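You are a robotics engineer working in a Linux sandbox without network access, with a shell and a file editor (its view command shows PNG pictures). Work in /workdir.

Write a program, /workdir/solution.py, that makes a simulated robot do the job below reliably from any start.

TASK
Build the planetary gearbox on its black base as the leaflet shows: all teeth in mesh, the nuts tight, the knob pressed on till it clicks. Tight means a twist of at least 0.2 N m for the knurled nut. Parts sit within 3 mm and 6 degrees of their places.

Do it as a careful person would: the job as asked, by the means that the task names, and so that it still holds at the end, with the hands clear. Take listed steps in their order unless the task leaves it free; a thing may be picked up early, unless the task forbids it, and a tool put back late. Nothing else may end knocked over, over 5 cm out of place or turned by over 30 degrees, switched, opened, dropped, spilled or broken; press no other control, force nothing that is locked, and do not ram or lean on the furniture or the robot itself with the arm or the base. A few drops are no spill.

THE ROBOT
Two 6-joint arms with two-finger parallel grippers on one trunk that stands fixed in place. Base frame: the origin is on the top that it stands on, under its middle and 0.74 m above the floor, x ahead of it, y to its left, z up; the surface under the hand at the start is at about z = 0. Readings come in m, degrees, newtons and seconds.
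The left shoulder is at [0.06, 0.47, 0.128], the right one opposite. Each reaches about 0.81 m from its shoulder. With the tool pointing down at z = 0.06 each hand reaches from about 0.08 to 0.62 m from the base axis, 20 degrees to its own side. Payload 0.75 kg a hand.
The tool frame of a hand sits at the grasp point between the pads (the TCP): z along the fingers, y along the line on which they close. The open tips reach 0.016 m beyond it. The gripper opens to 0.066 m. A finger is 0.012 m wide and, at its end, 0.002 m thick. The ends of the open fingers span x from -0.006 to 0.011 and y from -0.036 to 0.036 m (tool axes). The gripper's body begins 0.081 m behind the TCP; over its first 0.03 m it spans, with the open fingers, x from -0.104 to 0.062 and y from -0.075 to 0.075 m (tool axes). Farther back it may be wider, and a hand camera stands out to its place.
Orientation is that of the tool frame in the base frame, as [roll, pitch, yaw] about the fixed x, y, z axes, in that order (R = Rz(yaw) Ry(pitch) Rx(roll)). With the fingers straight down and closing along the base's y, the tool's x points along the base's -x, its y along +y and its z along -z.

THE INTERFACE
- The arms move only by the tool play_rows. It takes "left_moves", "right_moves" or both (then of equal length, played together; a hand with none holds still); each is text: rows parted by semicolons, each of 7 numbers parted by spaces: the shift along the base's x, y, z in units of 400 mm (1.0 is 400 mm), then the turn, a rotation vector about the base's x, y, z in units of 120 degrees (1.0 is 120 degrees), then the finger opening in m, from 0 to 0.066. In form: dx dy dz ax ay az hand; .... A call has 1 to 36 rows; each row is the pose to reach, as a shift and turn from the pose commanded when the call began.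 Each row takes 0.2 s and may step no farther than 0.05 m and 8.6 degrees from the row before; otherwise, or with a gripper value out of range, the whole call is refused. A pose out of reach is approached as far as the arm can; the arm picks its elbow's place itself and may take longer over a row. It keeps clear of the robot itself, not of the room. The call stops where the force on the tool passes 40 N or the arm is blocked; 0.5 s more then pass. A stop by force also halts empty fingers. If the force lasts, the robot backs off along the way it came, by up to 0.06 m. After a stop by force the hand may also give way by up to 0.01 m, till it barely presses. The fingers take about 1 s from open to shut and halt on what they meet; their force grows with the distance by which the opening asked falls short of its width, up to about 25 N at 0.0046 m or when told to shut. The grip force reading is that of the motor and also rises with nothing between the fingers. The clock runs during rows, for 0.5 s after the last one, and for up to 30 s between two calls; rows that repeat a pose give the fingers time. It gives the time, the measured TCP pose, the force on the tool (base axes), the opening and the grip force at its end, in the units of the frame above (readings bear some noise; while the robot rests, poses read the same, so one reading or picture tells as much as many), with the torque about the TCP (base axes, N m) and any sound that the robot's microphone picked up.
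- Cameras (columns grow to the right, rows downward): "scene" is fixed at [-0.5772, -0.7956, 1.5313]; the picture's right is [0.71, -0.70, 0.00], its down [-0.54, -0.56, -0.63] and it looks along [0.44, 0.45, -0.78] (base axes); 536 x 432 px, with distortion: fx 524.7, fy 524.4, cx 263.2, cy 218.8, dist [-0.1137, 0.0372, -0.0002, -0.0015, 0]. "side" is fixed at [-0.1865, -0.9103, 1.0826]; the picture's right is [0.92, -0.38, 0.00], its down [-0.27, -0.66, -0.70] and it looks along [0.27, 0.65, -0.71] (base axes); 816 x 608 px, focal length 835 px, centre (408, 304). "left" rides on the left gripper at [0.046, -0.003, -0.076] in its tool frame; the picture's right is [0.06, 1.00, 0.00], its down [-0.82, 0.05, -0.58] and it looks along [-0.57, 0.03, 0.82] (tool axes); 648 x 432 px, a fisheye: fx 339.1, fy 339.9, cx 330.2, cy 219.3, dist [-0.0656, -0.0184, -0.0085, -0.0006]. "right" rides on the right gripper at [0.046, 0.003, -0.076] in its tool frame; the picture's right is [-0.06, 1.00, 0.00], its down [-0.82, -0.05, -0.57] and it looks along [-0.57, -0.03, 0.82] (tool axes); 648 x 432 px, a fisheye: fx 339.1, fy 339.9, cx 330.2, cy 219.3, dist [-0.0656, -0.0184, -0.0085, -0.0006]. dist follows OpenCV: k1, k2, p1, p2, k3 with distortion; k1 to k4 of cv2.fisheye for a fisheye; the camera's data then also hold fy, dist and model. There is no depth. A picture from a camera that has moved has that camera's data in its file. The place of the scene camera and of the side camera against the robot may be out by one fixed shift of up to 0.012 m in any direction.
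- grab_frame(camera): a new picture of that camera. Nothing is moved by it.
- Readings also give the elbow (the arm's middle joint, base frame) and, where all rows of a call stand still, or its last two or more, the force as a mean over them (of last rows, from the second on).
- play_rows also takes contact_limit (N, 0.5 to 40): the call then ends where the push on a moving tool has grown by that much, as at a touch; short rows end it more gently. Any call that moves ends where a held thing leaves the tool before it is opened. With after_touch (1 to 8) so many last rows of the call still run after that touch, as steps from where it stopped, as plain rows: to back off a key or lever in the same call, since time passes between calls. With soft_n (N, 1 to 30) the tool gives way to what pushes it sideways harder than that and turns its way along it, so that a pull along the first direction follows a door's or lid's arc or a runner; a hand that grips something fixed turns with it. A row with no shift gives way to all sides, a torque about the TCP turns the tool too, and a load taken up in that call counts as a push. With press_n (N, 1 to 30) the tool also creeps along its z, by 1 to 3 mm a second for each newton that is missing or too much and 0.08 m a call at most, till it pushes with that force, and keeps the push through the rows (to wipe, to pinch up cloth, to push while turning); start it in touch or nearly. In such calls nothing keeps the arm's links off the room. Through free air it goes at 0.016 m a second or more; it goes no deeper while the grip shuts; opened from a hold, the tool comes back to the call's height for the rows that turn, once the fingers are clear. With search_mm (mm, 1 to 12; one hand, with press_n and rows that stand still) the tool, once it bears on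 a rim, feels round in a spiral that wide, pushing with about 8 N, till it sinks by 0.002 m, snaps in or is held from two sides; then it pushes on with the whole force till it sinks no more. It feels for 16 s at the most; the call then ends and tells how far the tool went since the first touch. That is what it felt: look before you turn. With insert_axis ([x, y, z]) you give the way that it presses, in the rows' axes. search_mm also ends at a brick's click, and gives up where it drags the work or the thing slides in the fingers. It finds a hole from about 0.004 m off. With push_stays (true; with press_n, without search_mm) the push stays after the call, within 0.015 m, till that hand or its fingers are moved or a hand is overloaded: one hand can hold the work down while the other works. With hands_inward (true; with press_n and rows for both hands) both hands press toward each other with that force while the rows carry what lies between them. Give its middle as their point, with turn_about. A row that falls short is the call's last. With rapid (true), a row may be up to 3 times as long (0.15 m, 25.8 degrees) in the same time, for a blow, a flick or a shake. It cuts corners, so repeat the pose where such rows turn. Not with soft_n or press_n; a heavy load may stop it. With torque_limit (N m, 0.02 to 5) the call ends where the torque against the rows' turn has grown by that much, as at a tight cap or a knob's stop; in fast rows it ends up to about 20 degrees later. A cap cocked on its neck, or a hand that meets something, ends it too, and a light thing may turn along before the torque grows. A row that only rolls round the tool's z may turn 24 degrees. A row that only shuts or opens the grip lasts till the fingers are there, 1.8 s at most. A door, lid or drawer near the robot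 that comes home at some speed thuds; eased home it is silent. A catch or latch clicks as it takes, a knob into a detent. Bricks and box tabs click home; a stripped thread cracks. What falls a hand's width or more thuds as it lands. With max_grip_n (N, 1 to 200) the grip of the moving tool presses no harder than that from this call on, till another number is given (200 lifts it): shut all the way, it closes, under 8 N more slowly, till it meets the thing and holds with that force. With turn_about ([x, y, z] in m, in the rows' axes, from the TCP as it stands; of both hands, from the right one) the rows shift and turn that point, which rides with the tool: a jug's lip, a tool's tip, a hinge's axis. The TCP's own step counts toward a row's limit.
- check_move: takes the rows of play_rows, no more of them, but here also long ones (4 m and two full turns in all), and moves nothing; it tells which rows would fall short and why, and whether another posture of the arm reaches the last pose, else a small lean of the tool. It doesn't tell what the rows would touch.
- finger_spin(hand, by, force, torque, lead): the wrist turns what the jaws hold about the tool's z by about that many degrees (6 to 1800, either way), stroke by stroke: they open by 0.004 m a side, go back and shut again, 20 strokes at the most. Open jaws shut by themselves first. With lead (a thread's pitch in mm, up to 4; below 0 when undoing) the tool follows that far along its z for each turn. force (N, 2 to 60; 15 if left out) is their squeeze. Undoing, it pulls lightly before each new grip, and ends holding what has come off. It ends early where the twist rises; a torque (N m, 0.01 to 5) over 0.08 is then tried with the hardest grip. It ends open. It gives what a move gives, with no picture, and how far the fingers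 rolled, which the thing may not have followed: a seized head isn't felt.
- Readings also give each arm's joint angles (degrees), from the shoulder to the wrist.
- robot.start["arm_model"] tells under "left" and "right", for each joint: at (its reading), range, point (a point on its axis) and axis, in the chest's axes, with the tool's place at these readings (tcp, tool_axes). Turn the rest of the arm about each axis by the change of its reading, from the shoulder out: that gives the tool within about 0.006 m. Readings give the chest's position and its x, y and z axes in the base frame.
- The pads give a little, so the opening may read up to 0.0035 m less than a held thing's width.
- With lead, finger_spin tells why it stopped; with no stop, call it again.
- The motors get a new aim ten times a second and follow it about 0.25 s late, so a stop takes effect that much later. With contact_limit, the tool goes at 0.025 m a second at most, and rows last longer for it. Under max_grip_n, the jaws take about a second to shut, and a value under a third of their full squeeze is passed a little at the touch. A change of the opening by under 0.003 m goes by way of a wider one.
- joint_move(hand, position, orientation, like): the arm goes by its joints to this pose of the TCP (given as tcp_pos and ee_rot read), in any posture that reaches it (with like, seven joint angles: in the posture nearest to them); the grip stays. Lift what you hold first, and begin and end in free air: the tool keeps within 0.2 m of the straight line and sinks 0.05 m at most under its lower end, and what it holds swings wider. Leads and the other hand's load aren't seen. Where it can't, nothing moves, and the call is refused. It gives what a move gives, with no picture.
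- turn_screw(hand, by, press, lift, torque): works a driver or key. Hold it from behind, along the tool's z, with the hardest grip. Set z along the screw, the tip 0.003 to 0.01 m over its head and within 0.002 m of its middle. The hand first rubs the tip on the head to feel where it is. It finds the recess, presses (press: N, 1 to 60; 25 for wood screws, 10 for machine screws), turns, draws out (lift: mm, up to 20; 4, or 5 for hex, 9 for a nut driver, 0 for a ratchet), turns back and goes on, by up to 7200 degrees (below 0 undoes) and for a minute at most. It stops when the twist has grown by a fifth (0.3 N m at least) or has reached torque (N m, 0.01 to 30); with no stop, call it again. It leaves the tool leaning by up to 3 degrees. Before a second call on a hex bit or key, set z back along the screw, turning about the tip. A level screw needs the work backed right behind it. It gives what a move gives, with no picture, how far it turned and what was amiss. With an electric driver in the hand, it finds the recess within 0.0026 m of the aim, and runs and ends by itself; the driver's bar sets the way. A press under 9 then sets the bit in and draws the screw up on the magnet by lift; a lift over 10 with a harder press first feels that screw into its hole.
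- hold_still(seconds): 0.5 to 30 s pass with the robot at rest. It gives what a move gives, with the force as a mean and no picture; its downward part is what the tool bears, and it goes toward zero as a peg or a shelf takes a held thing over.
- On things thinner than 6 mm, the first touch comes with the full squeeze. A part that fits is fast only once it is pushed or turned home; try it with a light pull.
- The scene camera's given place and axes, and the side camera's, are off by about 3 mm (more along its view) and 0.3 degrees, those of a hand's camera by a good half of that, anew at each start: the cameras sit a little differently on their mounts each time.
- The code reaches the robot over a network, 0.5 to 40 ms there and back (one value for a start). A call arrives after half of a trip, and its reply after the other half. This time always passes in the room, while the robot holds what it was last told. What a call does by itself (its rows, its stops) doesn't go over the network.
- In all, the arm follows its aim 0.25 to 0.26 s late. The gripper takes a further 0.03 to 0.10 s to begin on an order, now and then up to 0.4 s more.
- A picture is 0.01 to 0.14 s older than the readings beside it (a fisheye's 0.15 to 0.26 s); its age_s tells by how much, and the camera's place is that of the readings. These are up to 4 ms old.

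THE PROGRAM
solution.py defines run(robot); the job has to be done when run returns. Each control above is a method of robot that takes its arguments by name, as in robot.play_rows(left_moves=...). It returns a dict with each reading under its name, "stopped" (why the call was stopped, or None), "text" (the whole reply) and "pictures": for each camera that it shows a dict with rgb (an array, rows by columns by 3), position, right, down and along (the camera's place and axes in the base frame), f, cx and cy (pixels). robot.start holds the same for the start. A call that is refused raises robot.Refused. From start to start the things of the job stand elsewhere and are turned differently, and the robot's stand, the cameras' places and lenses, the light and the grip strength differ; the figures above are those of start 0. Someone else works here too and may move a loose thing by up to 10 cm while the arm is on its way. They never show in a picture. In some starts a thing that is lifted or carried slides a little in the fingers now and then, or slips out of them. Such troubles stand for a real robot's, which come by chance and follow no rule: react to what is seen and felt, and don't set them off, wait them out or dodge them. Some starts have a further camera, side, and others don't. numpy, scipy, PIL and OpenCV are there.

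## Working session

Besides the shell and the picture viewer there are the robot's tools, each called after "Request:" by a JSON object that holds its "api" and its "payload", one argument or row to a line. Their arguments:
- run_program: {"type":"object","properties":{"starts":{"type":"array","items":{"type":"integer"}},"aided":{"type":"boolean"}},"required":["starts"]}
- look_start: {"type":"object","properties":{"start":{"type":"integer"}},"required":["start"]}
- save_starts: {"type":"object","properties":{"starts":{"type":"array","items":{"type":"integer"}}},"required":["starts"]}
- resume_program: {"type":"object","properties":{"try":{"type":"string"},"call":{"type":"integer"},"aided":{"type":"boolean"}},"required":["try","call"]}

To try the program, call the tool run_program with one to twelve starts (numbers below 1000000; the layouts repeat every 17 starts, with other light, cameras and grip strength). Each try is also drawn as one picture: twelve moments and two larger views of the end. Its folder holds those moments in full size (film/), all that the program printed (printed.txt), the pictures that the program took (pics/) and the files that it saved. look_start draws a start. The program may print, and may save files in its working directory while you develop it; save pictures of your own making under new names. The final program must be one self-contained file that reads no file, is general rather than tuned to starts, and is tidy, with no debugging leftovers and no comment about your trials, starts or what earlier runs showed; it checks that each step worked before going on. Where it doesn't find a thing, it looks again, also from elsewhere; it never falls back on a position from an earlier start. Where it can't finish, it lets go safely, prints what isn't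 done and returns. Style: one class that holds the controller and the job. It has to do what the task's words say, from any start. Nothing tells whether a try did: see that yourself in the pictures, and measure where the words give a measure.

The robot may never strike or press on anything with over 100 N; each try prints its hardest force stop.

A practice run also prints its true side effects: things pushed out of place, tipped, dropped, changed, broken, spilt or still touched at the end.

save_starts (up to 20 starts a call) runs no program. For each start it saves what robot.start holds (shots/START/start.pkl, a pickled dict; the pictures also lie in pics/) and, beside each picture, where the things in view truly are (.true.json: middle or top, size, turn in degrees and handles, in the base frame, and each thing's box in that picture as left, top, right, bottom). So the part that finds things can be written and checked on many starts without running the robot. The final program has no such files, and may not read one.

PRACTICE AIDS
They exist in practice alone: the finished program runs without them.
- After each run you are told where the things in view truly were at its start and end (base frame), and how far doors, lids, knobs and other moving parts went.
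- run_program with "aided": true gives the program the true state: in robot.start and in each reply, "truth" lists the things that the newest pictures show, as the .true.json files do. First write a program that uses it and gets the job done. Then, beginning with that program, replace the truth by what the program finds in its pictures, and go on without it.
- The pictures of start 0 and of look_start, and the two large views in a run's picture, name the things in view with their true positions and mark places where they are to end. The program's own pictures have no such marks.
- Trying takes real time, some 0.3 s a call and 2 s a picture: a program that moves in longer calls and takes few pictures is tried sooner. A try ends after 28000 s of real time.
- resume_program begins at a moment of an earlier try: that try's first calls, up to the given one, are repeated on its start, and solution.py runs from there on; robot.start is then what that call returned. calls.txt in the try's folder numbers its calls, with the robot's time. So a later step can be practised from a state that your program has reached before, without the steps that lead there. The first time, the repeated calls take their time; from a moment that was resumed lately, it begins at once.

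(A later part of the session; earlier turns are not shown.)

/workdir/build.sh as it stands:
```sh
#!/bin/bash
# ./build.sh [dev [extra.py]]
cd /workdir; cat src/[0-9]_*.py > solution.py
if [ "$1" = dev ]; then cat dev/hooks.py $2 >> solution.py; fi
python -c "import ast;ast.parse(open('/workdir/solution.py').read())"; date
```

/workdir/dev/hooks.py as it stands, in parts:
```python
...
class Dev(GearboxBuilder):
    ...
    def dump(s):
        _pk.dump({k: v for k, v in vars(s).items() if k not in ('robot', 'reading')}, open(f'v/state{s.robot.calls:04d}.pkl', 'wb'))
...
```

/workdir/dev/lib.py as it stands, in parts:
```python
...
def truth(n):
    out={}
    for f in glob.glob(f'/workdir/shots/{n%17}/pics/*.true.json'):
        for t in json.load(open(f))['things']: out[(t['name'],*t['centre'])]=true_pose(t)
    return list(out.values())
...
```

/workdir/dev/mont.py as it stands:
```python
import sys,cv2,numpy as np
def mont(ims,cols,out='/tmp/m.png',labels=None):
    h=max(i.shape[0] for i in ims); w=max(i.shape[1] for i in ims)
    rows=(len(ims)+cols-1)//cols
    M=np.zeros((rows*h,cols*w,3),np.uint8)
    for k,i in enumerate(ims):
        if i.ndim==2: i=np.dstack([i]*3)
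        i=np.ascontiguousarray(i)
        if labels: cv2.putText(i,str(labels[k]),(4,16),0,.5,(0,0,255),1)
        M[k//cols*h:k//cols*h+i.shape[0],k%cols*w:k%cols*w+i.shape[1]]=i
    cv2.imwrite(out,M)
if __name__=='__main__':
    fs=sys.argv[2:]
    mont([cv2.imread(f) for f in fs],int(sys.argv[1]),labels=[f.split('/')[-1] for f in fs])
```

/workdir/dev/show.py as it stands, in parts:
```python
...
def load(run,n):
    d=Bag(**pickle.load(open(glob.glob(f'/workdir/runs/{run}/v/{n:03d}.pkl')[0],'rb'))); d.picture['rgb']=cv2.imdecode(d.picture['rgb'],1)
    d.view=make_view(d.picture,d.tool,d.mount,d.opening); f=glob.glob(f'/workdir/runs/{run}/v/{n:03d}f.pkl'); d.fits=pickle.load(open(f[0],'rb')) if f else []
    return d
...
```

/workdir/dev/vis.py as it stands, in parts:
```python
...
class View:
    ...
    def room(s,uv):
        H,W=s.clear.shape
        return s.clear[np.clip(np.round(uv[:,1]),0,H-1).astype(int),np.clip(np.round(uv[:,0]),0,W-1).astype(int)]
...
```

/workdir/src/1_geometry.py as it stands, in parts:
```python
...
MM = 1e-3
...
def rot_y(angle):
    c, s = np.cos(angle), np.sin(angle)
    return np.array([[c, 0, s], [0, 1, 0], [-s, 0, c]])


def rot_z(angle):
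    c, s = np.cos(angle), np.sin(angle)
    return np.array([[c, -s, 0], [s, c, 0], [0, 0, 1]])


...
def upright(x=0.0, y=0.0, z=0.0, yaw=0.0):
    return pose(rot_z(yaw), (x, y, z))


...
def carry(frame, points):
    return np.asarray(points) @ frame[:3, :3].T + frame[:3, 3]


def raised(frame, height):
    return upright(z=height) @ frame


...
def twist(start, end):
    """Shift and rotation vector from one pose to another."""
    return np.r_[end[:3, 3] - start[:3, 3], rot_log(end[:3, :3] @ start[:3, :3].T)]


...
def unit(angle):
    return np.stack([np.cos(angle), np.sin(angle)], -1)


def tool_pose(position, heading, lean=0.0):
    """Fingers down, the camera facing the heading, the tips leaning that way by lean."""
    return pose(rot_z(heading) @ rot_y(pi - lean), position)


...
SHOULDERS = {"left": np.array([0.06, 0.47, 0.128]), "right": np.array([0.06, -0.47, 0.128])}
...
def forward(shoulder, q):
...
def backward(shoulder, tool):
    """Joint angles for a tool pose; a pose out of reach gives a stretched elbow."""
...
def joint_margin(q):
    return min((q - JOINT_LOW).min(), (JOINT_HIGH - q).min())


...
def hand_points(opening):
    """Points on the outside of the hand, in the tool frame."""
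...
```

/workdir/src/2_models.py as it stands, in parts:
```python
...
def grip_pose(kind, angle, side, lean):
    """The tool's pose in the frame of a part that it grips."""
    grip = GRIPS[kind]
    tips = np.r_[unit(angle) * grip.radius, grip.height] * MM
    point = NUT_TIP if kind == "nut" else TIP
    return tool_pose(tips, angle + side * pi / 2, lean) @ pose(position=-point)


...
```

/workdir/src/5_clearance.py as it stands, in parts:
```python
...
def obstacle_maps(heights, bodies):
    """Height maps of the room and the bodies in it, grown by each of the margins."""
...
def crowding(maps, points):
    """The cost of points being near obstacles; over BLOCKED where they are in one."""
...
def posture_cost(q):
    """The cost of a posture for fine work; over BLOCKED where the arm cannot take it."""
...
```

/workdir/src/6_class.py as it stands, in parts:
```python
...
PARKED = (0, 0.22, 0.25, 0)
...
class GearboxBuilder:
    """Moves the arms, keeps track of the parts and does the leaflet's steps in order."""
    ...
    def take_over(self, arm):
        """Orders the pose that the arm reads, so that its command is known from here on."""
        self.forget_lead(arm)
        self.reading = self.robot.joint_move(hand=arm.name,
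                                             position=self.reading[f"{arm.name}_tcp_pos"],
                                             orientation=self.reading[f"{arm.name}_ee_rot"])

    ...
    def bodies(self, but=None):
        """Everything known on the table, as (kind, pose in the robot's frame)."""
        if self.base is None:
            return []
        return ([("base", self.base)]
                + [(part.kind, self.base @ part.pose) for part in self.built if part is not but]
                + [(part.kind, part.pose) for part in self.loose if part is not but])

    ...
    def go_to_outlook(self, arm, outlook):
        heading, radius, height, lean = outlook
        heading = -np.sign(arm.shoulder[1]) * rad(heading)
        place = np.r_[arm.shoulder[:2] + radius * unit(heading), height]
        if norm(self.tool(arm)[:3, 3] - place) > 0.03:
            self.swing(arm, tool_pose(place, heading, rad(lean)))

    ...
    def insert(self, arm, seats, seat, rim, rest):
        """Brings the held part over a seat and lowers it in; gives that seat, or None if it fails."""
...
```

View /tmp/m.png

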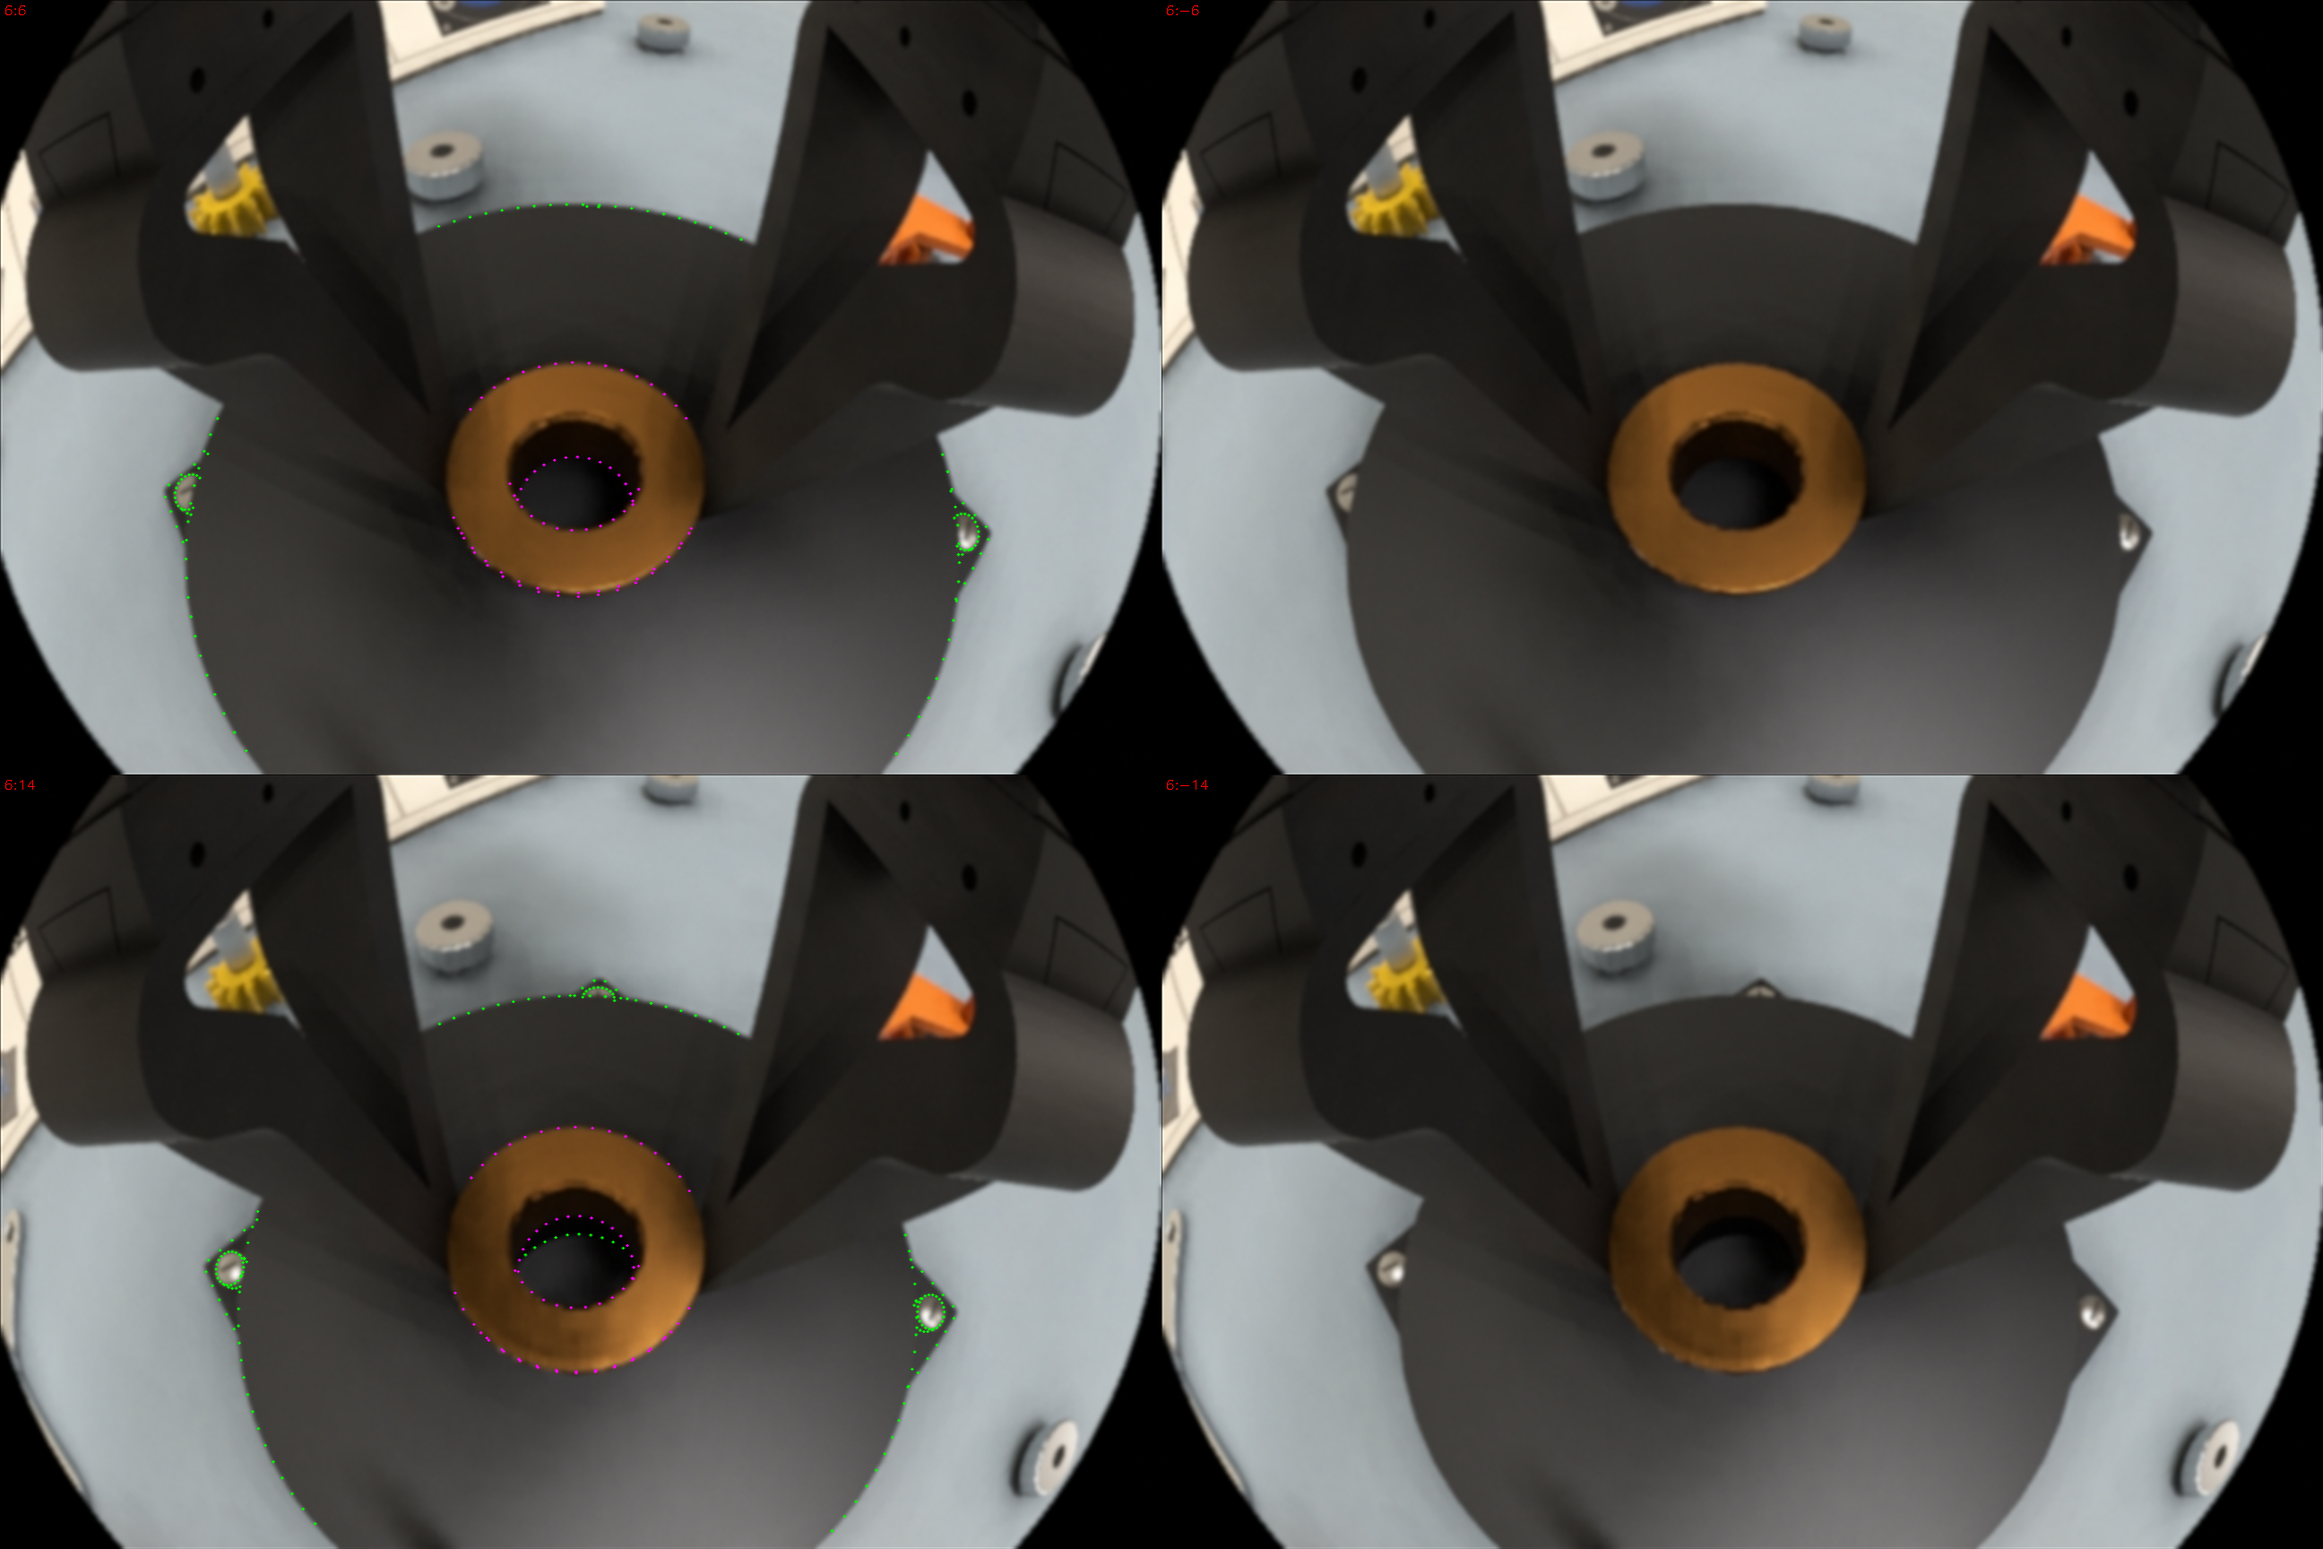

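```bash
cd /workdir && awk '/fit_part t=521/,0' runs/015_start12/dev.txt | grep -v '^ *\. ' | cut -c1-130 | head -34;  awk '/fit_part t=521/,0' runs/015_start12/dev.txt | grep '^ *\. ' | head -9; echo;  awk '/fit_part t=502/,0' runs/015_start5/dev.txt | grep -v '^ *\. ' | sed 's/hand out of reach, approached as far as the arm can//' | cut -c1-150 | awk '/rows? [0-9]/{n++; if(n>2 && !/force/) next} 1' | head -44
```

```text
 fit_part t=521 c=417 planet
  =plan left cost 67 from [492.9 -16.4] lean 24 q [-44  54  45 -14  60  38] -> [-60  30  76   3  48  -8]
  pick t=521 c=417 left planet
   =sight_loose #69 q0.56/430 [0.2 -0.0 2.2]r[-0.0 0.0 0.6] z2.2
   =sight_loose #70 q0.59/535 [-0.5 0.7 0.7]r[0.0 0.0 -0.1] z2.8
   =settle True (1,1.2) [-0.6 0.4 -1.1]r[0.1 -0.1 0.1]
   =fingers[1] 23.0 -> 32.2 28.3N
   =sight_held #71 q0.51/394 [-0.1 0.0 0.5]r[-0.2 -1.0 0.2] gap 32.2
  =pick[14] True
  insert t=540 c=431 left
   =sight_held #72 q0.53/407 [0.4 -0.1 -0.6]r[-0.0 1.4 -0.1] gap 32.2
   =sight_rotor #72 q0.62/850 [-0.4 0.4 37.0]r[0.0 0.0 175.8]
   =sight_stack #72 q0.58/930 [-0.5 1.3 -0.7]r[0.3 0.3 0.2] part [17.1 22.2 127.2] tilt 0.2
   =sight_held #73 q0.65/493 [0.1 -0.0 -0.5]r[-0.0 -1.0 0.1] gap 32.2
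   =sight_rotor #73 q0.51/653 [-0.2 0.5 37.0]r[0.0 0.0 175.9]
   =sight_stack #73 q0.56/1186 [-0.3 0.1 0.3]r[0.1 0.1 0.1] part [17.0 26.2 89.8] tilt 0.8
   lower t=554 c=441 left
   =sight_held #74 q0.63/474 [-0.1 0.0 -0.1]r[0.2 -0.8 -0.2] gap 32.2
   =sight_rotor #74 q0.49/569 [-0.8 -0.2 37.0]r[0.0 0.0 175.2]
   =sight_stack #74 q0.53/1286 [-0.1 -0.3 -0.2]r[-0.1 0.0 -0.2] part [15.9 24.2 70.7] tilt 1.6
   =sight_held #75 q0.65/487 [0.1 0.0 -0.1]r[-0.1 0.2 0.0] gap 32.2
   =sight_rotor #75 q0.59/705 [-0.5 -0.3 37.0]r[0.0 0.0 176.5]
   =sight_stack #75 q0.55/1276 [0.1 0.1 0.2]r[0.1 -0.0 0.0] part [15.5 25.4 78.1] tilt 0.7
   lower t=585 c=468 left
   =sight_held #76 q0.62/470 [-0.0 -0.0 0.0]r[-0.0 -0.1 -0.1] gap 32.1
   =sight_rotor #76 q0.53/608 [-1.1 -0.3 37.0]r[0.0 0.0 175.3]
   =sight_stack #76 q0.53/1229 [0.3 -0.4 -0.2]r[-0.1 0.1 0.3] part [15.4 24.8 71.0] tilt 1.4
   =sight_held #77 q0.65/487 [0.0 0.0 0.0]r[-0.2 0.3 0.0] gap 32.1
   =sight_rotor #77 q0.55/666 [-0.7 -0.1 37.0]r[0.0 0.0 176.6]
   =sight_stack #77 q0.55/1245 [0.0 0.2 0.2]r[0.1 -0.0 0.0] part [14.3 23.5 80.2] tilt 0.7
   lower t=614 c=493 left
   =sight_held #78 q0.62/468 [-0.1 -0.0 0.0]r[0.1 -0.2 0.0] gap 32.3
   =sight_rotor #78 q0.48/568 [-1.2 -0.2 37.0]r[0.0 0.0 175.2]
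   =sight_stack #78 q0.53/1255 [-0.1 -0.2 -0.1]r[-0.0 0.0 0.0] part [15.4 24.3 70.6] tilt 1.0
    . [0.4 0.8 21.1] p [-0.5 -0.7 1.1] F [-6.6 13.0 -1.2]
    . [-0.7 -1.4 18.6] p [-0.4 0.5 -0.9] F [0.3 1.4 3.6]
    . [-0.8 -1.2 15.0] p [0.8 1.1 -0.3] F [0.5 -1.8 4.5]
    . [-0.2 -1.1 13.4] p [1.1 1.9 -2.5] F [0.9 -3.2 4.7]
    . [0.4 -0.2 12.5] p [0.7 2.0 -4.0] F [-6.0 8.8 3.6]
    . [0.8 -0.6 11.9] p [-0.1 1.1 -8.0] F [1.7 -3.1 14.8]
    . [1.0 -0.8 11.8] p [-1.1 1.9 -8.0] F [-4.2 9.2 4.5]
    . [0.4 -0.5 11.8] p [-1.3 1.5 -9.0] F [-8.2 13.9 4.8]
    . [0.3 -0.3 12.0] p [-0.5 2.2 -3.0] F [6.4 -10.7 5.9]

 fit_part t=502 c=409 planet
  =plan left cost 29 from [190.7 367.7] lean 24 q [ -63  -11  150   23   57 -139] -> [-60  42  56  -3  58   9]
  pick t=502 c=409 left planet
   =sight_loose #62 q0.61/453 [-0.7 0.0 1.1]r[-0.0 0.0 0.4] z1.1
   !! play_rows 513.6 None ["left : row 2 (row 2: the arm would meet the robot's body; short by 0.004 m and 0.0 degrees)"]
   !! play_rows 514.6 None ["left : row 2 (row 2: the arm would meet the robot's body; short by 0.013 m and 0.0 degrees)"]
   =settle[8] False (2.5,2.5) [-0.3 1.3 29.4]r[0.3 -0.1 -0.0]
   =sight_loose #63 q0.60/487 [-0.1 -0.2 0.3]r[0.0 0.0 0.0] z1.4
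   =settle[8] False (1,1.2) [-1.7 2.6 28.1]r[0.6 1.2 -0.8]
   !!INT pick the planet has left the fingers
  !! play_rows 534.6 stopped in row 3 (left hand): the force on the tool passed its limit at 59 N (the readings are from after the stop); the commande
  =note_parts co kn nu nu nu pl pl su
  =plan left cost 29 from [187.9 371.5] lean 24 q [ -63  -12  151   23   57 -140] -> [-60  42  56  -3  58   9]
  pick t=538 c=439 left planet
   =sight_loose #65 q0.62/456 [-0.7 -1.9 0.9]r[0.0 0.0 -0.2] z1.2
   =settle[8] False (2.5,2.5) [-0.7 4.3 43.1]r[0.2 0.1 0.5]
   =sight_loose #66 q0.60/442 [-0.1 -0.3 0.2]r[0.0 0.0 0.1] z1.4
   =settle[9] False (1,1.2) [180.3 -61.1 54.7]r[7.6 5.0 -77.5]
   !!INT pick the planet has left the fingers
  =note_parts co kn nu nu nu pl su
  =plan left cost 33 from [467.8 -17.7] lean 24 q [-44  53  47 -18  63  51] -> [-60  42  56  -3  58   9]
  pick t=580 c=469 left planet
   !! play_rows 581.9 stopped in row 4 (left hand): the force on the tool passed its limit at 50 N (the readings are from after the stop); the command
   =sight_loose #68 q0.58/439 [2.2 2.8 1.4]r[0.0 0.0 -0.1] z1.4
   =sight_loose #69 q0.55/488 [-0.4 0.9 0.7]r[0.0 0.0 -0.0] z2.1
   =settle[8] False (1,1.2) [1.4 -0.4 -1.6]r[-0.0 -0.2 0.4]
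   =fingers[1] 23.0 -> 32.0 29.8N
   =sight_held #70 q0.52/391 [0.2 -0.0 0.4]r[-0.4 -0.8 -0.3] gap 32.0
  =pick[23] True
  insert t=610 c=492 left
   =sight_held #71 q0.50/379 [-0.0 0.0 0.1]r[-0.1 -0.2 0.0] gap 32.0
   =sight_rotor #71 q0.57/116 [-0.4 -0.5 37.0]r[0.0 0.0 -56.8]
   =sight_stack #71 q0.59/921 [0.8 2.0 -0.4]r[0.3 -0.2 0.3] part [13.9 -28.4 124.9] tilt 1.9
   =sight_held #72 q0.58/423 [0.4 -0.0 -0.6]r[0.0 1.2 -0.1] gap 32.0
   =sight_rotor #72 q0.44/305 [-0.9 -0.4 37.0]r[0.0 0.0 -56.8]
   =sight_stack #72 q0.56/1041 [-0.6 -0.3 0.1]r[-0.1 0.5 -0.2] part [15.0 -23.1 87.0] tilt 1.5
   lower t=621 c=500 left
   =sight_held #73 q0.65/482 [-0.1 -0.0 -0.4]r[0.1 -1.3 0.0] gap 32.0
   =sight_rotor #73 q0.42/491 [-0.7 -0.1 37.0]r[0.0 0.0 -55.0]
   =sight_stack #73 q0.62/1110 [-0.0 0.1 0.1]r[0.0 -0.2 0.0] part [14.1 -22.9 63.0] tilt 1.0
  =insert[15] True
  inspect t=632 c=509 left planet
   =sight_rotor #74 q0.70/529 [-1.3 1.8 37.0]r[0.0 0.0 -58.0]
   =sight_stack #74 q0.58/999 [0.3 0.0 -0.3]r[0.2 -0.0 0.1]
```

```bash
cd /workdir && cat dev/lib.py | head -40; cat > /tmp/t1.py <<'E'
import sys; sys.path.insert(0,'/workdir/dev')
from lib import *
import pickle
class R: start={}
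d=GearboxBuilder(R()); vars(d).update(pickle.load(open('/workdir/runs/015_start12/v/state0417.pkl','rb')))
arm=d.arms[0]; grip=grip_pose('planet',rad(15),1,rad(24))
maps=obstacle_maps(d.room.heights,d.bodies()); pts=hand_points(.038)
for yaw in range(0,360,30):
    seat=upright(*29.6*MM*unit(rad(56)),.06,rad(yaw)); T=raised(d.base@seat@grip,.005)
    tips=pts[:,2]>-.01; P=carry(T,pts)
    print(yaw,deg(backward(arm.shoulder,T)).astype(int),[int(posture_cost(backward(arm.shoulder,raised(T,z)))) for z in (0,.054)],crowding(maps,P[tips]),crowding(maps,P[~tips]))
E
python /tmp/t1.py
```

```text
import glob,pickle,json,time,sys
sys.path.insert(0,'/workdir/dev')
for f in sorted(glob.glob('/workdir/src/[0-9]_*.py')): exec(compile(open(f).read(),f,'exec'))
from mont import mont
np.set_printoptions(suppress=True,linewidth=200,precision=2)
cv2.setNumThreads(1)
MOUNT={'left':pose(rot_exp([-.4901,-.461,1.4599]),[.0464,-.0028,-.076]),'right':pose(rot_exp([-.469,-.4971,1.5744]),[.0464,.0028,-.076])}
def oldshots(path):
    L=pickle.load(open(glob.glob(f'/workdir/runs/{path}/log.pkl')[0],'rb')); out=[]
    for n,kw,r,c in L:
        if n=='grab_frame' and 'reading' in r and kw['camera'] in MOUNT:
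            h=kw['camera']; p=r['pictures'][h]; out.append(Bag(hand=h,picture=p,tool=camera_pose(p)@inverse(MOUNT[h]),opening=r['reading'][h+'_opening'],tag=r.get('tag')))
    return out
NAMES={'bronze bush':'bush','planet gear':'planet','ring gear':'ring','sun gear':'sun','gearbox cover':'cover','knurled nut':'nut'}
def true_pose(t):
    k=NAMES.get(t['name'],t['name']); yaw=rad(t['yaw']); off={'output carrier':(7.3,0),'middle carrier':(7.3,0),'cover':(0,16.2),'ring':(0,9.1)}.get(k,(0,0))
    T=upright(*t['centre'][:2],t['foot_top_z'][0],yaw)@upright(-off[0]*MM,-off[1]*MM,0,rad(-30) if k in('ring','cover') else 0)
    return k,T
def truth(n):
    out={}
    for f in glob.glob(f'/workdir/shots/{n%17}/pics/*.true.json'):
        for t in json.load(open(f))['things']: out[(t['name'],*t['centre'])]=true_pose(t)
    return list(out.values())
def overlay(view,items,size=None,zoom=1,others=(),flip=True):
    """items: [(kind, world pose)]"""
    uv=[draw_edges(view,edges_in_view(view,alone(k),T,[o for j,o in enumerate(items) if j!=i]+list(others)),T)[0] for i,(k,T) in enumerate(items)]
    if size and len(uv[0]):
        c=(uv[0].max(0)+uv[0].min(0))/2; zoom=size/(np.ptp(uv[0],axis=0).max()*1.15+16); o=c-size/2/zoom; dim=(size,size)
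    else: o=np.zeros(2); dim=(int(648*zoom),int(432*zoom))
    im=cv2.warpAffine(np.clip(view.image[:,:,::-1],0,255).astype('u1'),np.c_[np.eye(2)*zoom,-o*zoom],dim,flags=cv2.INTER_CUBIC)
    for i,u in enumerate(uv):
        for p in (u-o)*zoom: cv2.circle(im,tuple(np.round(p*16).astype(int)),10 if zoom<1.5 else 16,[(255,0,255),(0,255,0),(0,255,255),(255,255,0)][min(i,1+i%3)],-1,cv2.LINE_AA,4)
    return np.ascontiguousarray(im[::-1,::-1]) if flip else im
0 [ -61   66   11    6  125 -163] [1090, 1090] 488 8
30 [-57  66  11  -6 125 165] [1090, 1090] 488 2
60 [-54  66  11 -17 120 134] [1089, 1089] 488 0
90 [-51  65  11 -23 111 106] [1089, 1089] 488 2
120 [-50  47  45 -23  84  86] [3, 9] 88 2
150 [-52  36  65 -21  64  59] [2, 2] 488 2
180 [-56  31  74  -9  51  23] [0, 0] 488 2
210 [-61  30  75   8  51 -20] [0, 0] 488 0
240 [-65  35  66  20  63 -57] [2, 2] 488 0
270 [-67  46  47  23  83 -84] [3, 6] 488 8
300 [ -67   65   11   23  110 -104] [1089, 1089] 88 2
330 [ -64   66   11   17  120 -132] [1089, 1089] 488 2
```

```bash
cd /workdir && cat > dev/x_reach.py <<'E'
def _main(d):
    rng = np.random.default_rng(int(d.reading['left_tcp_pos'][0] * 1e4)); out = []
    for arm in d.arms: d.take_over(arm); d.go_to_outlook(arm, PARKED)
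    while len(out) < 450:
        arm = d.arms[len(out) % 2]; h = -np.sign(arm.shoulder[1]) * rad(rng.uniform(-20, 125)); r = rng.uniform(.11, .23)
        T = tool_pose(np.r_[arm.shoulder[:2] + r * unit(h), rng.uniform(.02, .04)], rng.uniform(-pi, pi), rad(rng.uniform(-28, 32)))
        q = backward(arm.shoulder, T)
        if joint_margin(q) < 0: continue
        C = forward(arm.shoulder, arm.command)
        P = [forward(arm.shoulder, x) for x in np.linspace(arm.command, q, 6)[1:]]
        text = ';'.join(' '.join(f'{v:.5f}' for v in np.r_[m[:3] / .4, m[3:] / rad(120), .05]) for m in [twist(C, p) for p in P])
        x = d.robot.r.check_move(**{arm.name + '_moves': text}); out.append((arm.name, T, q, x['text']))
    _pk.dump(out, open('reach.pkl', 'wb'))
E
./build.sh dev dev/x_reach.py
```

```text
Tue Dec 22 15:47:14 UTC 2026
```

Request:
{"api": "run_program", "payload": {
  "starts": [5]
}}

```text
start 5: the program ran to its end; ended at 8 s after 454 calls; force stops 0; side effects: none; picture: runs/016_start5/film.png
truly, at the start (base frame, m): bronze bush middle [0.269, 0.159, 0.008], turned -174.0 degrees; output carrier middle [0.179, -0.131, 0.017], turned 25.0 degrees; middle carrier middle [0.432, -0.182, 0.019], turned 72.0 degrees; planet gear middle [0.238, 0.007, 0.008], turned 140.0 degrees; planet gear middle [0.465, -0.011, 0.008], turned 76.0 degrees; planet gear middle [0.185, 0.37, 0.008], turned 137.0 degrees; planet gear middle [0.099, -0.313, 0.008], turned 124.0 degrees; planet gear middle [0.094, -0.223, 0.008], turned 70.0 degrees; planet gear middle [0.323, -0.178, 0.008], turned 126.0 degrees; ring gear middle [0.47, 0.302, 0.012], turned -106.0 degrees; ring gear middle [0.407, -0.33, 0.012], turned -167.0 degrees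; sun gear middle [0.263, -0.271, 0.026], turned -110.0 degrees; gearbox cover middle [0.433, 0.195, 0.009], turned 28.0 degrees; knurled nut middle [0.434, 0.075, 0.008], turned 93.0 degrees; knurled nut middle [0.528, -0.34, 0.008], turned 146.0 degrees; knurled nut middle [0.186, -0.208, 0.008], turned -5.0 degrees
truly, at the end (base frame, m): bronze bush middle [0.269, 0.159, 0.008], turned -174.0 degrees; output carrier middle [0.179, -0.131, 0.017], turned 25.0 degrees; middle carrier middle [0.432, -0.182, 0.019], turned 72.0 degrees; planet gear middle [0.238, 0.007, 0.008], turned 140.0 degrees; planet gear middle [0.465, -0.011, 0.008], turned 76.0 degrees; planet gear middle [0.185, 0.37, 0.008], turned 137.0 degrees; planet gear middle [0.099, -0.313, 0.008], turned 124.0 degrees; planet gear middle [0.094, -0.223, 0.008], turned 70.0 degrees; planet gear middle [0.323, -0.178, 0.008], turned 126.0 degrees; ring gear middle [0.47, 0.302, 0.012], turned -106.0 degrees; ring gear middle [0.407, -0.33, 0.012], turned -167.0 degrees; sun gear middle [0.263, -0.271, 0.026], turned -110.0 degrees; gearbox cover middle [0.433, 0.195, 0.009], turned 28.0 degrees; knurled nut middle [0.434, 0.075, 0.008], turned 93.0 degrees; knurled nut middle [0.528, -0.34, 0.008], turned 146.0 degrees; knurled nut middle [0.186, -0.208, 0.008], turned -5.0 degrees
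built 0 real 93 cpu 2
```

```bash
cd /workdir && cat > /tmp/t2.py <<'E'
import sys; sys.path.insert(0,'/workdir/dev')
from lib import *
import re,collections
L=pickle.load(open('/workdir/runs/016_start5/reach.pkl','rb'))
c=collections.Counter(re.sub(r'[-\d.]+','N',t)[:260] for *_,t in L)
for k,v in c.most_common(4): print(v,k)
E
python /tmp/t2.py
```

```text
213 every row is in reach
45 right hand would fall short: row N (row N: the arm would meet the robot's body; short by N m and N degrees; no clear posture reaches the last pose from here)
40 right hand would fall short: row N (row N: the arm would meet the robot's body; short by N m and N degrees; no clear posture reaches the last pose from here; it does with the tool turned by [N, N, N] degrees about the base axes)
38 left hand would fall short: row N (row N: the arm would meet the robot's body; short by N m and N degrees; no clear posture reaches the last pose from here; it does with the tool turned by [N, N, N] degrees about the base axes)
```

```bash
cd /workdir && cat >> /tmp/t2.py <<'E'
bad=np.array(['body' in t for *_,t in L]); print(bad.mean(), sum('every' not in t and 'body' not in t for *_,t in L))
def segd(P,a,b):
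    t=np.clip((P-a)@(b-a)/((b-a)@(b-a)),0,1); return norm(P-a-t[:,None]*(b-a),axis=1)
hp=hand_points(.05); F=[]
for n,T,q,t in L:
    S=SHOULDERS[n]; P=carry(T,hp); R=rot_z(q[0])@rot_y(q[1])
    d0=segd(P,S*[1,1,0],S); d1=segd(P,S,S+R@[0,0,.3])
    f=hp[:,2]>-.066; br=hp[:,0]<-.05; cam=hp[:,0]>.035; rail=~(f|br|cam)
    F.append([norm((T[:3,3]-S)[:2]),d0.min(),d1.min(),d0[f].min(),d0[br].min(),d0[cam].min(),d0[rail].min(),-q[2],segd(carry(T,[[0,0,-.1]]),S*[1,1,0],S)[0]])
F=np.array(F)
for i,nm in enumerate('r d0 d1 fing br cam rail q2 axis'.split()):
    ths=np.sort(F[:,i]); e=[((F[:,i]<th)!=bad).sum() for th in ths]; print(nm,min(e),round(ths[np.argmin(e)],3),'max bad',F[bad,i].max().round(3),'min ok',F[~bad,i].min().round(3))
import matplotlib
E
python /tmp/t2.py 2>&1 | tail -n +5
```

```text
0.46 30
r 58 0.166 max bad 0.202 min ok 0.113
d0 49 0.098 max bad 0.11 min ok 0.016
d1 50 0.1 max bad 0.112 min ok 0.026
fing 36 0.117 max bad 0.143 min ok 0.067
br 113 0.17 max bad 0.205 min ok 0.016
cam 109 0.158 max bad 0.19 min ok 0.09
rail 47 0.099 max bad 0.118 min ok 0.04
q2 75 -2.678 max bad -2.546 min ok -2.941
axis 45 0.167 max bad 0.185 min ok 0.109
Traceback (most recent call last):
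  File "/tmp/t2.py", line 19, in <module>
    import matplotlib
ModuleNotFoundError: No module named 'matplotlib'
```

```bash
cd /workdir && sed -i 's/^import matplotlib//' /tmp/t2.py && sed -i "s/^bad=np.array(\['body' in t for/bad=np.array(['every' not in t for/" /tmp/t2.py && cat >> /tmp/t2.py <<'E'
print(collections.Counter(re.sub(r'[-\d.]+','N',t)[30:120] for *_,t in L if 'every' not in t and 'body' not in t).most_common(3))
for a,b in [(.11,.1),(.115,.1),(.12,.1),(.12,.105),(.125,.11),(0,.11),(0,.105)]:
    p=(F[:,3]<a)|(F[:,1]<b); print(a,b,'missed',(bad&~p).sum(),'false',(~bad&p).sum())
for i in np.nonzero(bad&(F[:,1]>.104))[0][:12]: print(F[i,:7]*1e3//1,deg(L[i][2]).astype(int),L[i][3][42:110])
for i in np.argsort(F[:,0]+bad)[:4]: print('ok',F[i,:7]*1e3//1,deg(L[i][2]).astype(int))
E
python /tmp/t2.py 2>&1 | tail -n +6; cat > /tmp/t3.py <<'E'
import sys; sys.path.insert(0,'/workdir/dev')
from lib import *
print(sorted((int(1e3*min(norm(T[:2,3]-S[:2]) for S in SHOULDERS.values())),k,n) for n in range(17) for k,T in truth(n))[:14])
E
python /tmp/t3.py
```

```text
r 68 0.166 max bad 0.225 min ok 0.123
d0 44 0.099 max bad 0.154 min ok 0.05
d1 44 0.1 max bad 0.154 min ok 0.05
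fing 41 0.117 max bad 0.194 min ok 0.107
br 91 0.17 max bad 0.222 min ok 0.05
cam 131 0.158 max bad 0.269 min ok 0.09
rail 47 0.102 max bad 0.193 min ok 0.083
q2 78 -2.664 max bad -2.362 min ok -2.908
axis 50 0.173 max bad 0.246 min ok 0.153
[('w N (row N: joint N at its end (N is at the shoulder); short by N m and N degrees; another', 7), ('ow N (row N: joint N at its end (N is at the shoulder); short by N m and N degrees; anothe', 6), ('w N, N (row N: joint N at its end (N is at the shoulder); short by N m and N degrees; no c', 6)]
0.11 0.1 missed 17 false 26
0.115 0.1 missed 15 false 28
0.12 0.1 missed 14 false 29
0.12 0.105 missed 8 false 46
0.125 0.11 missed 8 false 62
0 0.11 missed 9 false 60
0 0.105 missed 11 false 46
[191. 116. 117. 139. 185. 173. 116.] [123 -15 148 -10  49 -71]  joint 6 at its end (1 is at the shoulder); short by 0.029 m and 96.
[192. 128. 130. 142. 135. 215. 128.] [ 106   -8  144   11   54 -142]  4: joint 6 at its end (1 is at the shoulder); short by 0.025 m and 
[225. 138. 138. 193. 138. 268. 193.] [  90   -2  135    5   59 -162]  4: joint 6 at its end (1 is at the shoulder); short by 0.019 m and 
[199. 104. 106. 132. 154. 180. 104.] [ 64 -14 153 -33  44 -69]  the arm would meet the robot's body; short by 0.003 m and 2.0 degre
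[216. 147. 146. 178. 147. 255. 174.] [-45  -1 135 -10  62 155] joint 6 at its end (1 is at the shoulder); short by 0.007 m and 33.0
[220. 137. 137. 160. 222. 187. 137.] [119 -13 144   4  48 -75]  joint 6 at its end (1 is at the shoulder); short by 0.035 m and 105
[221. 154. 154. 170. 181. 236. 154.] [-83  -3 137 -18  59 138] joint 6 at its end (1 is at the shoulder); short by 0.016 m and 56.0
[225. 152. 152. 171. 184. 235. 152.] [-99  -5 139 -14  55 132] joint 6 at its end (1 is at the shoulder); short by 0.019 m and 59.0
[156. 110. 110. 114. 204. 128. 110.] [-119   -7  145   16   64   25] the arm would meet the robot's body; short by 0.014 m and 6.0 degree
[184. 130. 128. 153. 130. 229. 155.] [-90   1 137 -13  67 160] 4: joint 6 at its end (1 is at the shoulder); short by 0.02 m and 65
[160. 107. 107. 115. 114. 189. 107.] [ 26 -10 146 -15  62 150]  the arm would meet the robot's body; short by 0.008 m and 4.0 degre
[141. 109. 112. 109. 204. 111. 113.] [-141   -7  146   12   66   18] the arm would meet the robot's body; short by 0.019 m and 9.0 degree
ok [122.  90.  91. 109. 205.  90. 122.] [  0 -12 150  -1  63  -2]
ok [134. 107. 107. 121. 220. 107. 139.] [-41  -9 145   0  69  -1]
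ok [138.  55.  55. 107.  55. 181. 109.] [ 60 -18 152  -5  58 162]
ok [143.  94.  91. 117.  94. 192. 124.] [-12  -6 144 -11  69 163]
[(126, 'sun', 13), (137, 'planet', 10), (142, 'planet', 14), (145, 'planet', 6), (147, 'planet', 11), (150, 'planet', 8), (152, 'planet', 12), (153, 'planet', 8), (153, 'planet', 15), (157, 'planet', 15), (158, 'middle carrier', 3), (160, 'planet', 5), (160, 'planet', 12), (161, 'planet', 5)]
```

```bash
cd /workdir && cat > /tmp/t2b.py <<'E'
import sys; sys.path.insert(0,'/workdir/dev')
from lib import *
from scipy.optimize import differential_evolution
L=[x for x in pickle.load(open('/workdir/runs/016_start5/reach.pkl','rb')) if 'every' in x[3] or ('body' in x[3] and 'its end' not in x[3])]
bad=np.array(['body' in t for *_,t in L]); hp=hand_points(.05)
P=np.array([carry(T,hp)-SHOULDERS[n]*[1,1,0] for n,T,q,t in L]); r=norm(P[...,:2],axis=2)
f=hp[:,2]>-.066; br=hp[:,0]<-.05; cam=hp[:,0]>.035; rail=~(f|br|cam); tip=hp[:,2]>.01
def pred(x):
    return (np.hypot(P[:,tip,0]-x[5],P[:,tip,1]).min(1)<x[0])|(r[:,f].min(1)<x[1])|(r[:,rail].min(1)<x[2])|(r[:,cam].min(1)<x[3])|(r[:,br].min(1)<x[4])
s=differential_evolution(lambda x:(pred(x)!=bad).sum(),[(0,.16)]*5+[(-.05,.05)],seed=1,maxiter=150,popsize=25,tol=0); print(len(L),s.fun,s.x*1e3)
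p=pred(s.x)
for i in np.nonzero(p!=bad)[0]: print(bad[i],[int(1e3*r[i,m].min()) for m in (tip,f,rail,cam,br)],int(P[i,:,2].min()*1e3),deg(L[i][2]).astype(int),L[i][3].split('short by')[-1][:24])
print([(n,k,(1e3*(T[:2,3]-S[:2])).astype(int).tolist()) for n in range(17) for k,T in truth(n) for S in SHOULDERS.values() if norm(T[:2,3]-S[:2])<.151])
E
python /tmp/t2b.py
```

```text
420 18.0 [ 66.33 120.19  75.14  92.97  25.6   49.43]
False [120, 117, 124, 192, 88] 16 [-12  -6 144 -11  69 163] every row is in reach
False [109, 109, 122, 90, 205] 10 [  0 -12 150  -1  63  -2] every row is in reach
False [154, 118, 98, 189, 113] 21 [123 -21 151   0  50 128] every row is in reach
True [177, 132, 104, 180, 154] 7 [ 64 -14 153 -33  44 -69]  0.003 m and 2.0 degrees
True [178, 129, 112, 185, 46] 22 [  35  -30  159  -10   38 -146]  0.013 m and 87.0 degree
False [140, 113, 91, 142, 181] 8 [ 85 -18 152  -7  48 -59] every row is in reach
False [141, 113, 100, 109, 199] 6 [-65 -20 154   0  46  38] every row is in reach
False [140, 116, 101, 125, 202] 19 [ 54 -18 149  -7  54 -40] every row is in reach
False [148, 109, 82, 134, 168] 17 [-68 -24 155 -16  46  86] every row is in reach
False [159, 115, 86, 135, 172] 20 [ 16 -23 155 -22  46  89] every row is in reach
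False [130, 118, 117, 89, 204] 5 [-105  -19  154    2   51   13] every row is in reach
True [200, 143, 115, 93, 176] 11 [ 12 -32 167 -33  17  48]  0.008 m and 1.0 degrees
True [158, 121, 96, 171, 148] 19 [ 34 -20 152 -16  47 -84]  0.004 m and 3.0 degrees
True [154, 122, 100, 162, 156] 18 [-33 -18 152  23  51  66]  0.004 m and 2.0 degrees
True [176, 128, 99, 181, 143] 10 [ 97 -17 154  29  42  79]  0.004 m and 0.0 degrees
False [129, 111, 104, 186, 108] 12 [ -76   -9  147   16   62 -152] every row is in reach
False [123, 107, 109, 181, 54] 14 [ 60 -18 152  -5  58 162] every row is in reach
False [148, 127, 119, 90, 205] 21 [-75 -27 156   0  49  -4] every row is in reach
[(6, 'planet', [98, -107]), (8, 'planet', [16, 149]), (10, 'planet', [23, -135]), (11, 'planet', [-44, 140]), (13, 'sun', [125, 15]), (14, 'planet', [102, -99])]
```

```bash
cd /workdir && grep "out of reach" runs/015_start5/dev.txt | sed 's/.*play_rows \([0-9.]*\).*can: /\1 /' | cut -c1-170 | sed -n '1,5p;13,16p'; grep -h "force on the tool" runs/015_start5/dev.txt | cut -c1-420 | head -1;  awk '/fit_part t=635/,0' runs/015_start5/dev.txt | cut -c1-140 | head -20
```

```text
513.6 row 2 (row 2: the arm would meet the robot's body; short by 0.004 m and 0.0 degrees)"]
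514.6 row 2 (row 2: the arm would meet the robot's body; short by 0.013 m and 0.0 degrees)"]
515.5 row 2 (row 2: the arm would meet the robot's body; short by 0.012 m and 1.0 degrees)"]
516.3 row 1 (row 1: the arm would meet the robot's body; short by 0.003 m and 0.0 degrees)"]
517.2 row 2 (row 2: the arm would meet the robot's body; short by 0.012 m and 1.0 degrees)"]
525.0 row 2 (row 2: the arm would meet the robot's body; short by 0.009 m and 2.0 degrees)"]
525.9 row 2 (row 2: the arm would meet the robot's body; short by 0.009 m and 2.0 degrees)"]
526.9 row 2 (row 2: the arm would meet the robot's body; short by 0.008 m and 2.0 degrees)"]
543.2 row 5 (row 5: the arm would meet the robot's body; short by 0.004 m and 0.0 degrees)"]
  !! play_rows 534.6 stopped in row 3 (left hand): the force on the tool passed its limit at 59 N (the readings are from after the stop); the commanded pose is now the measured one ['stopped in row 3 (left hand): the force on the tool passed its limit at 59 N (the readings are from after the stop); the commanded pose is now the measured one']
 fit_part t=635 c=512 planet
  =note_parts co kn nu nu nu nu nu pl su
  =plan right cost 25 from [413.4 -128.4] lean 0 q [43 34 79  0 66 80] -> [57 30 74  0 75 62]
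  pick t=639 c=515 right planet
   =sight_loose #76 q0.18/79 [0.0 0.0 0.0]r[0.0 0.0 0.0] z0.0
   =note_parts co kn nu nu nu nu nu su
  =pick[9] False
  =note_parts co kn nu nu nu nu nu su
  =note_parts kn nu nu nu nu nu nu nu nu pl pl su
  =plan right cost 24 from [397.4 -153.9] lean 0 q [ 43  29  88   0  62 -52] -> [57 30 74  0 75 62]
  pick t=665 c=531 right planet
   =sight_loose #80 q0.10/57 [0.0 0.0 0.0]r[0.0 0.0 0.0] z0.0
   =note_parts co kn nu nu nu nu nu nu nu nu pl su
  =pick[9] False
  =plan right cost 25 from [-53.4 -78.5] lean -16 q [ 109   11  118  -11   34 -146] -> [51 37 64 13 87 55]
  pick t=679 c=540 right planet
   =sight_loose #82 q0.04/25 [0.0 0.0 0.0]r[0.0 0.0 0.0] z-0.0
   =note_parts co kn nu nu nu nu nu nu nu nu su
  =pick[9] False
  =note_parts co kn nu nu nu nu nu nu nu nu nu pl su
```

```bash
cd /workdir && cat > /tmp/t2c.py <<'E'
import sys; sys.path.insert(0,'/workdir/dev')
from lib import *
from scipy.optimize import minimize
L=[x for x in pickle.load(open('/workdir/runs/016_start5/reach.pkl','rb')) if 'every' in x[3] or ('body' in x[3] and 'its end' not in x[3])]
bad=np.array(['body' in t for *_,t in L]); R=np.array([T[:3,:3] for n,T,q,t in L]); p=np.array([T[:3,3]-SHOULDERS[n] for n,T,q,t in L])
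def marg(x):
    return np.min([1e3*norm((R@(np.array([a,s*b,c])*MM)+p)[:,:2],axis=1)-r for a,b,c,r in x.reshape(-1,4) for s in(1,-1)],axis=0)
rng=np.random.default_rng(0)
for K in 1,2,3:
    S=[minimize(lambda x:np.logaddexp(0,marg(x)*np.where(bad,1,-1)/1.).sum(),np.c_[rng.normal(0,25,K),rng.uniform(0,70,K),rng.uniform(-110,10,K),rng.uniform(100,125,K)].ravel(),method='L-BFGS-B') for _ in range(8)]
    s=min(S,key=lambda s:s.fun); print(K,s.fun,((marg(s.x)<0)!=bad).sum(),s.x.round(),np.sort(marg(s.x)[bad])[-5:])
E
python /tmp/t2c.py
```

```text
1 103.08810241618056 23 [ -1.  22. -83. 157.] [4.99 5.64 5.72 8.59 8.63]
2 50.55842465642001 15 [  -4.   28. -112.  148.    1.   42.  -26.  133.] [0.85 1.89 3.11 4.33 8.1 ]
3 37.30636260046177 14 [   1.   42.  -25.  133.   63.   19. -117.   88.  -10.   39. -112.  138.] [0.85 1.9  2.2  2.43 6.21]
```

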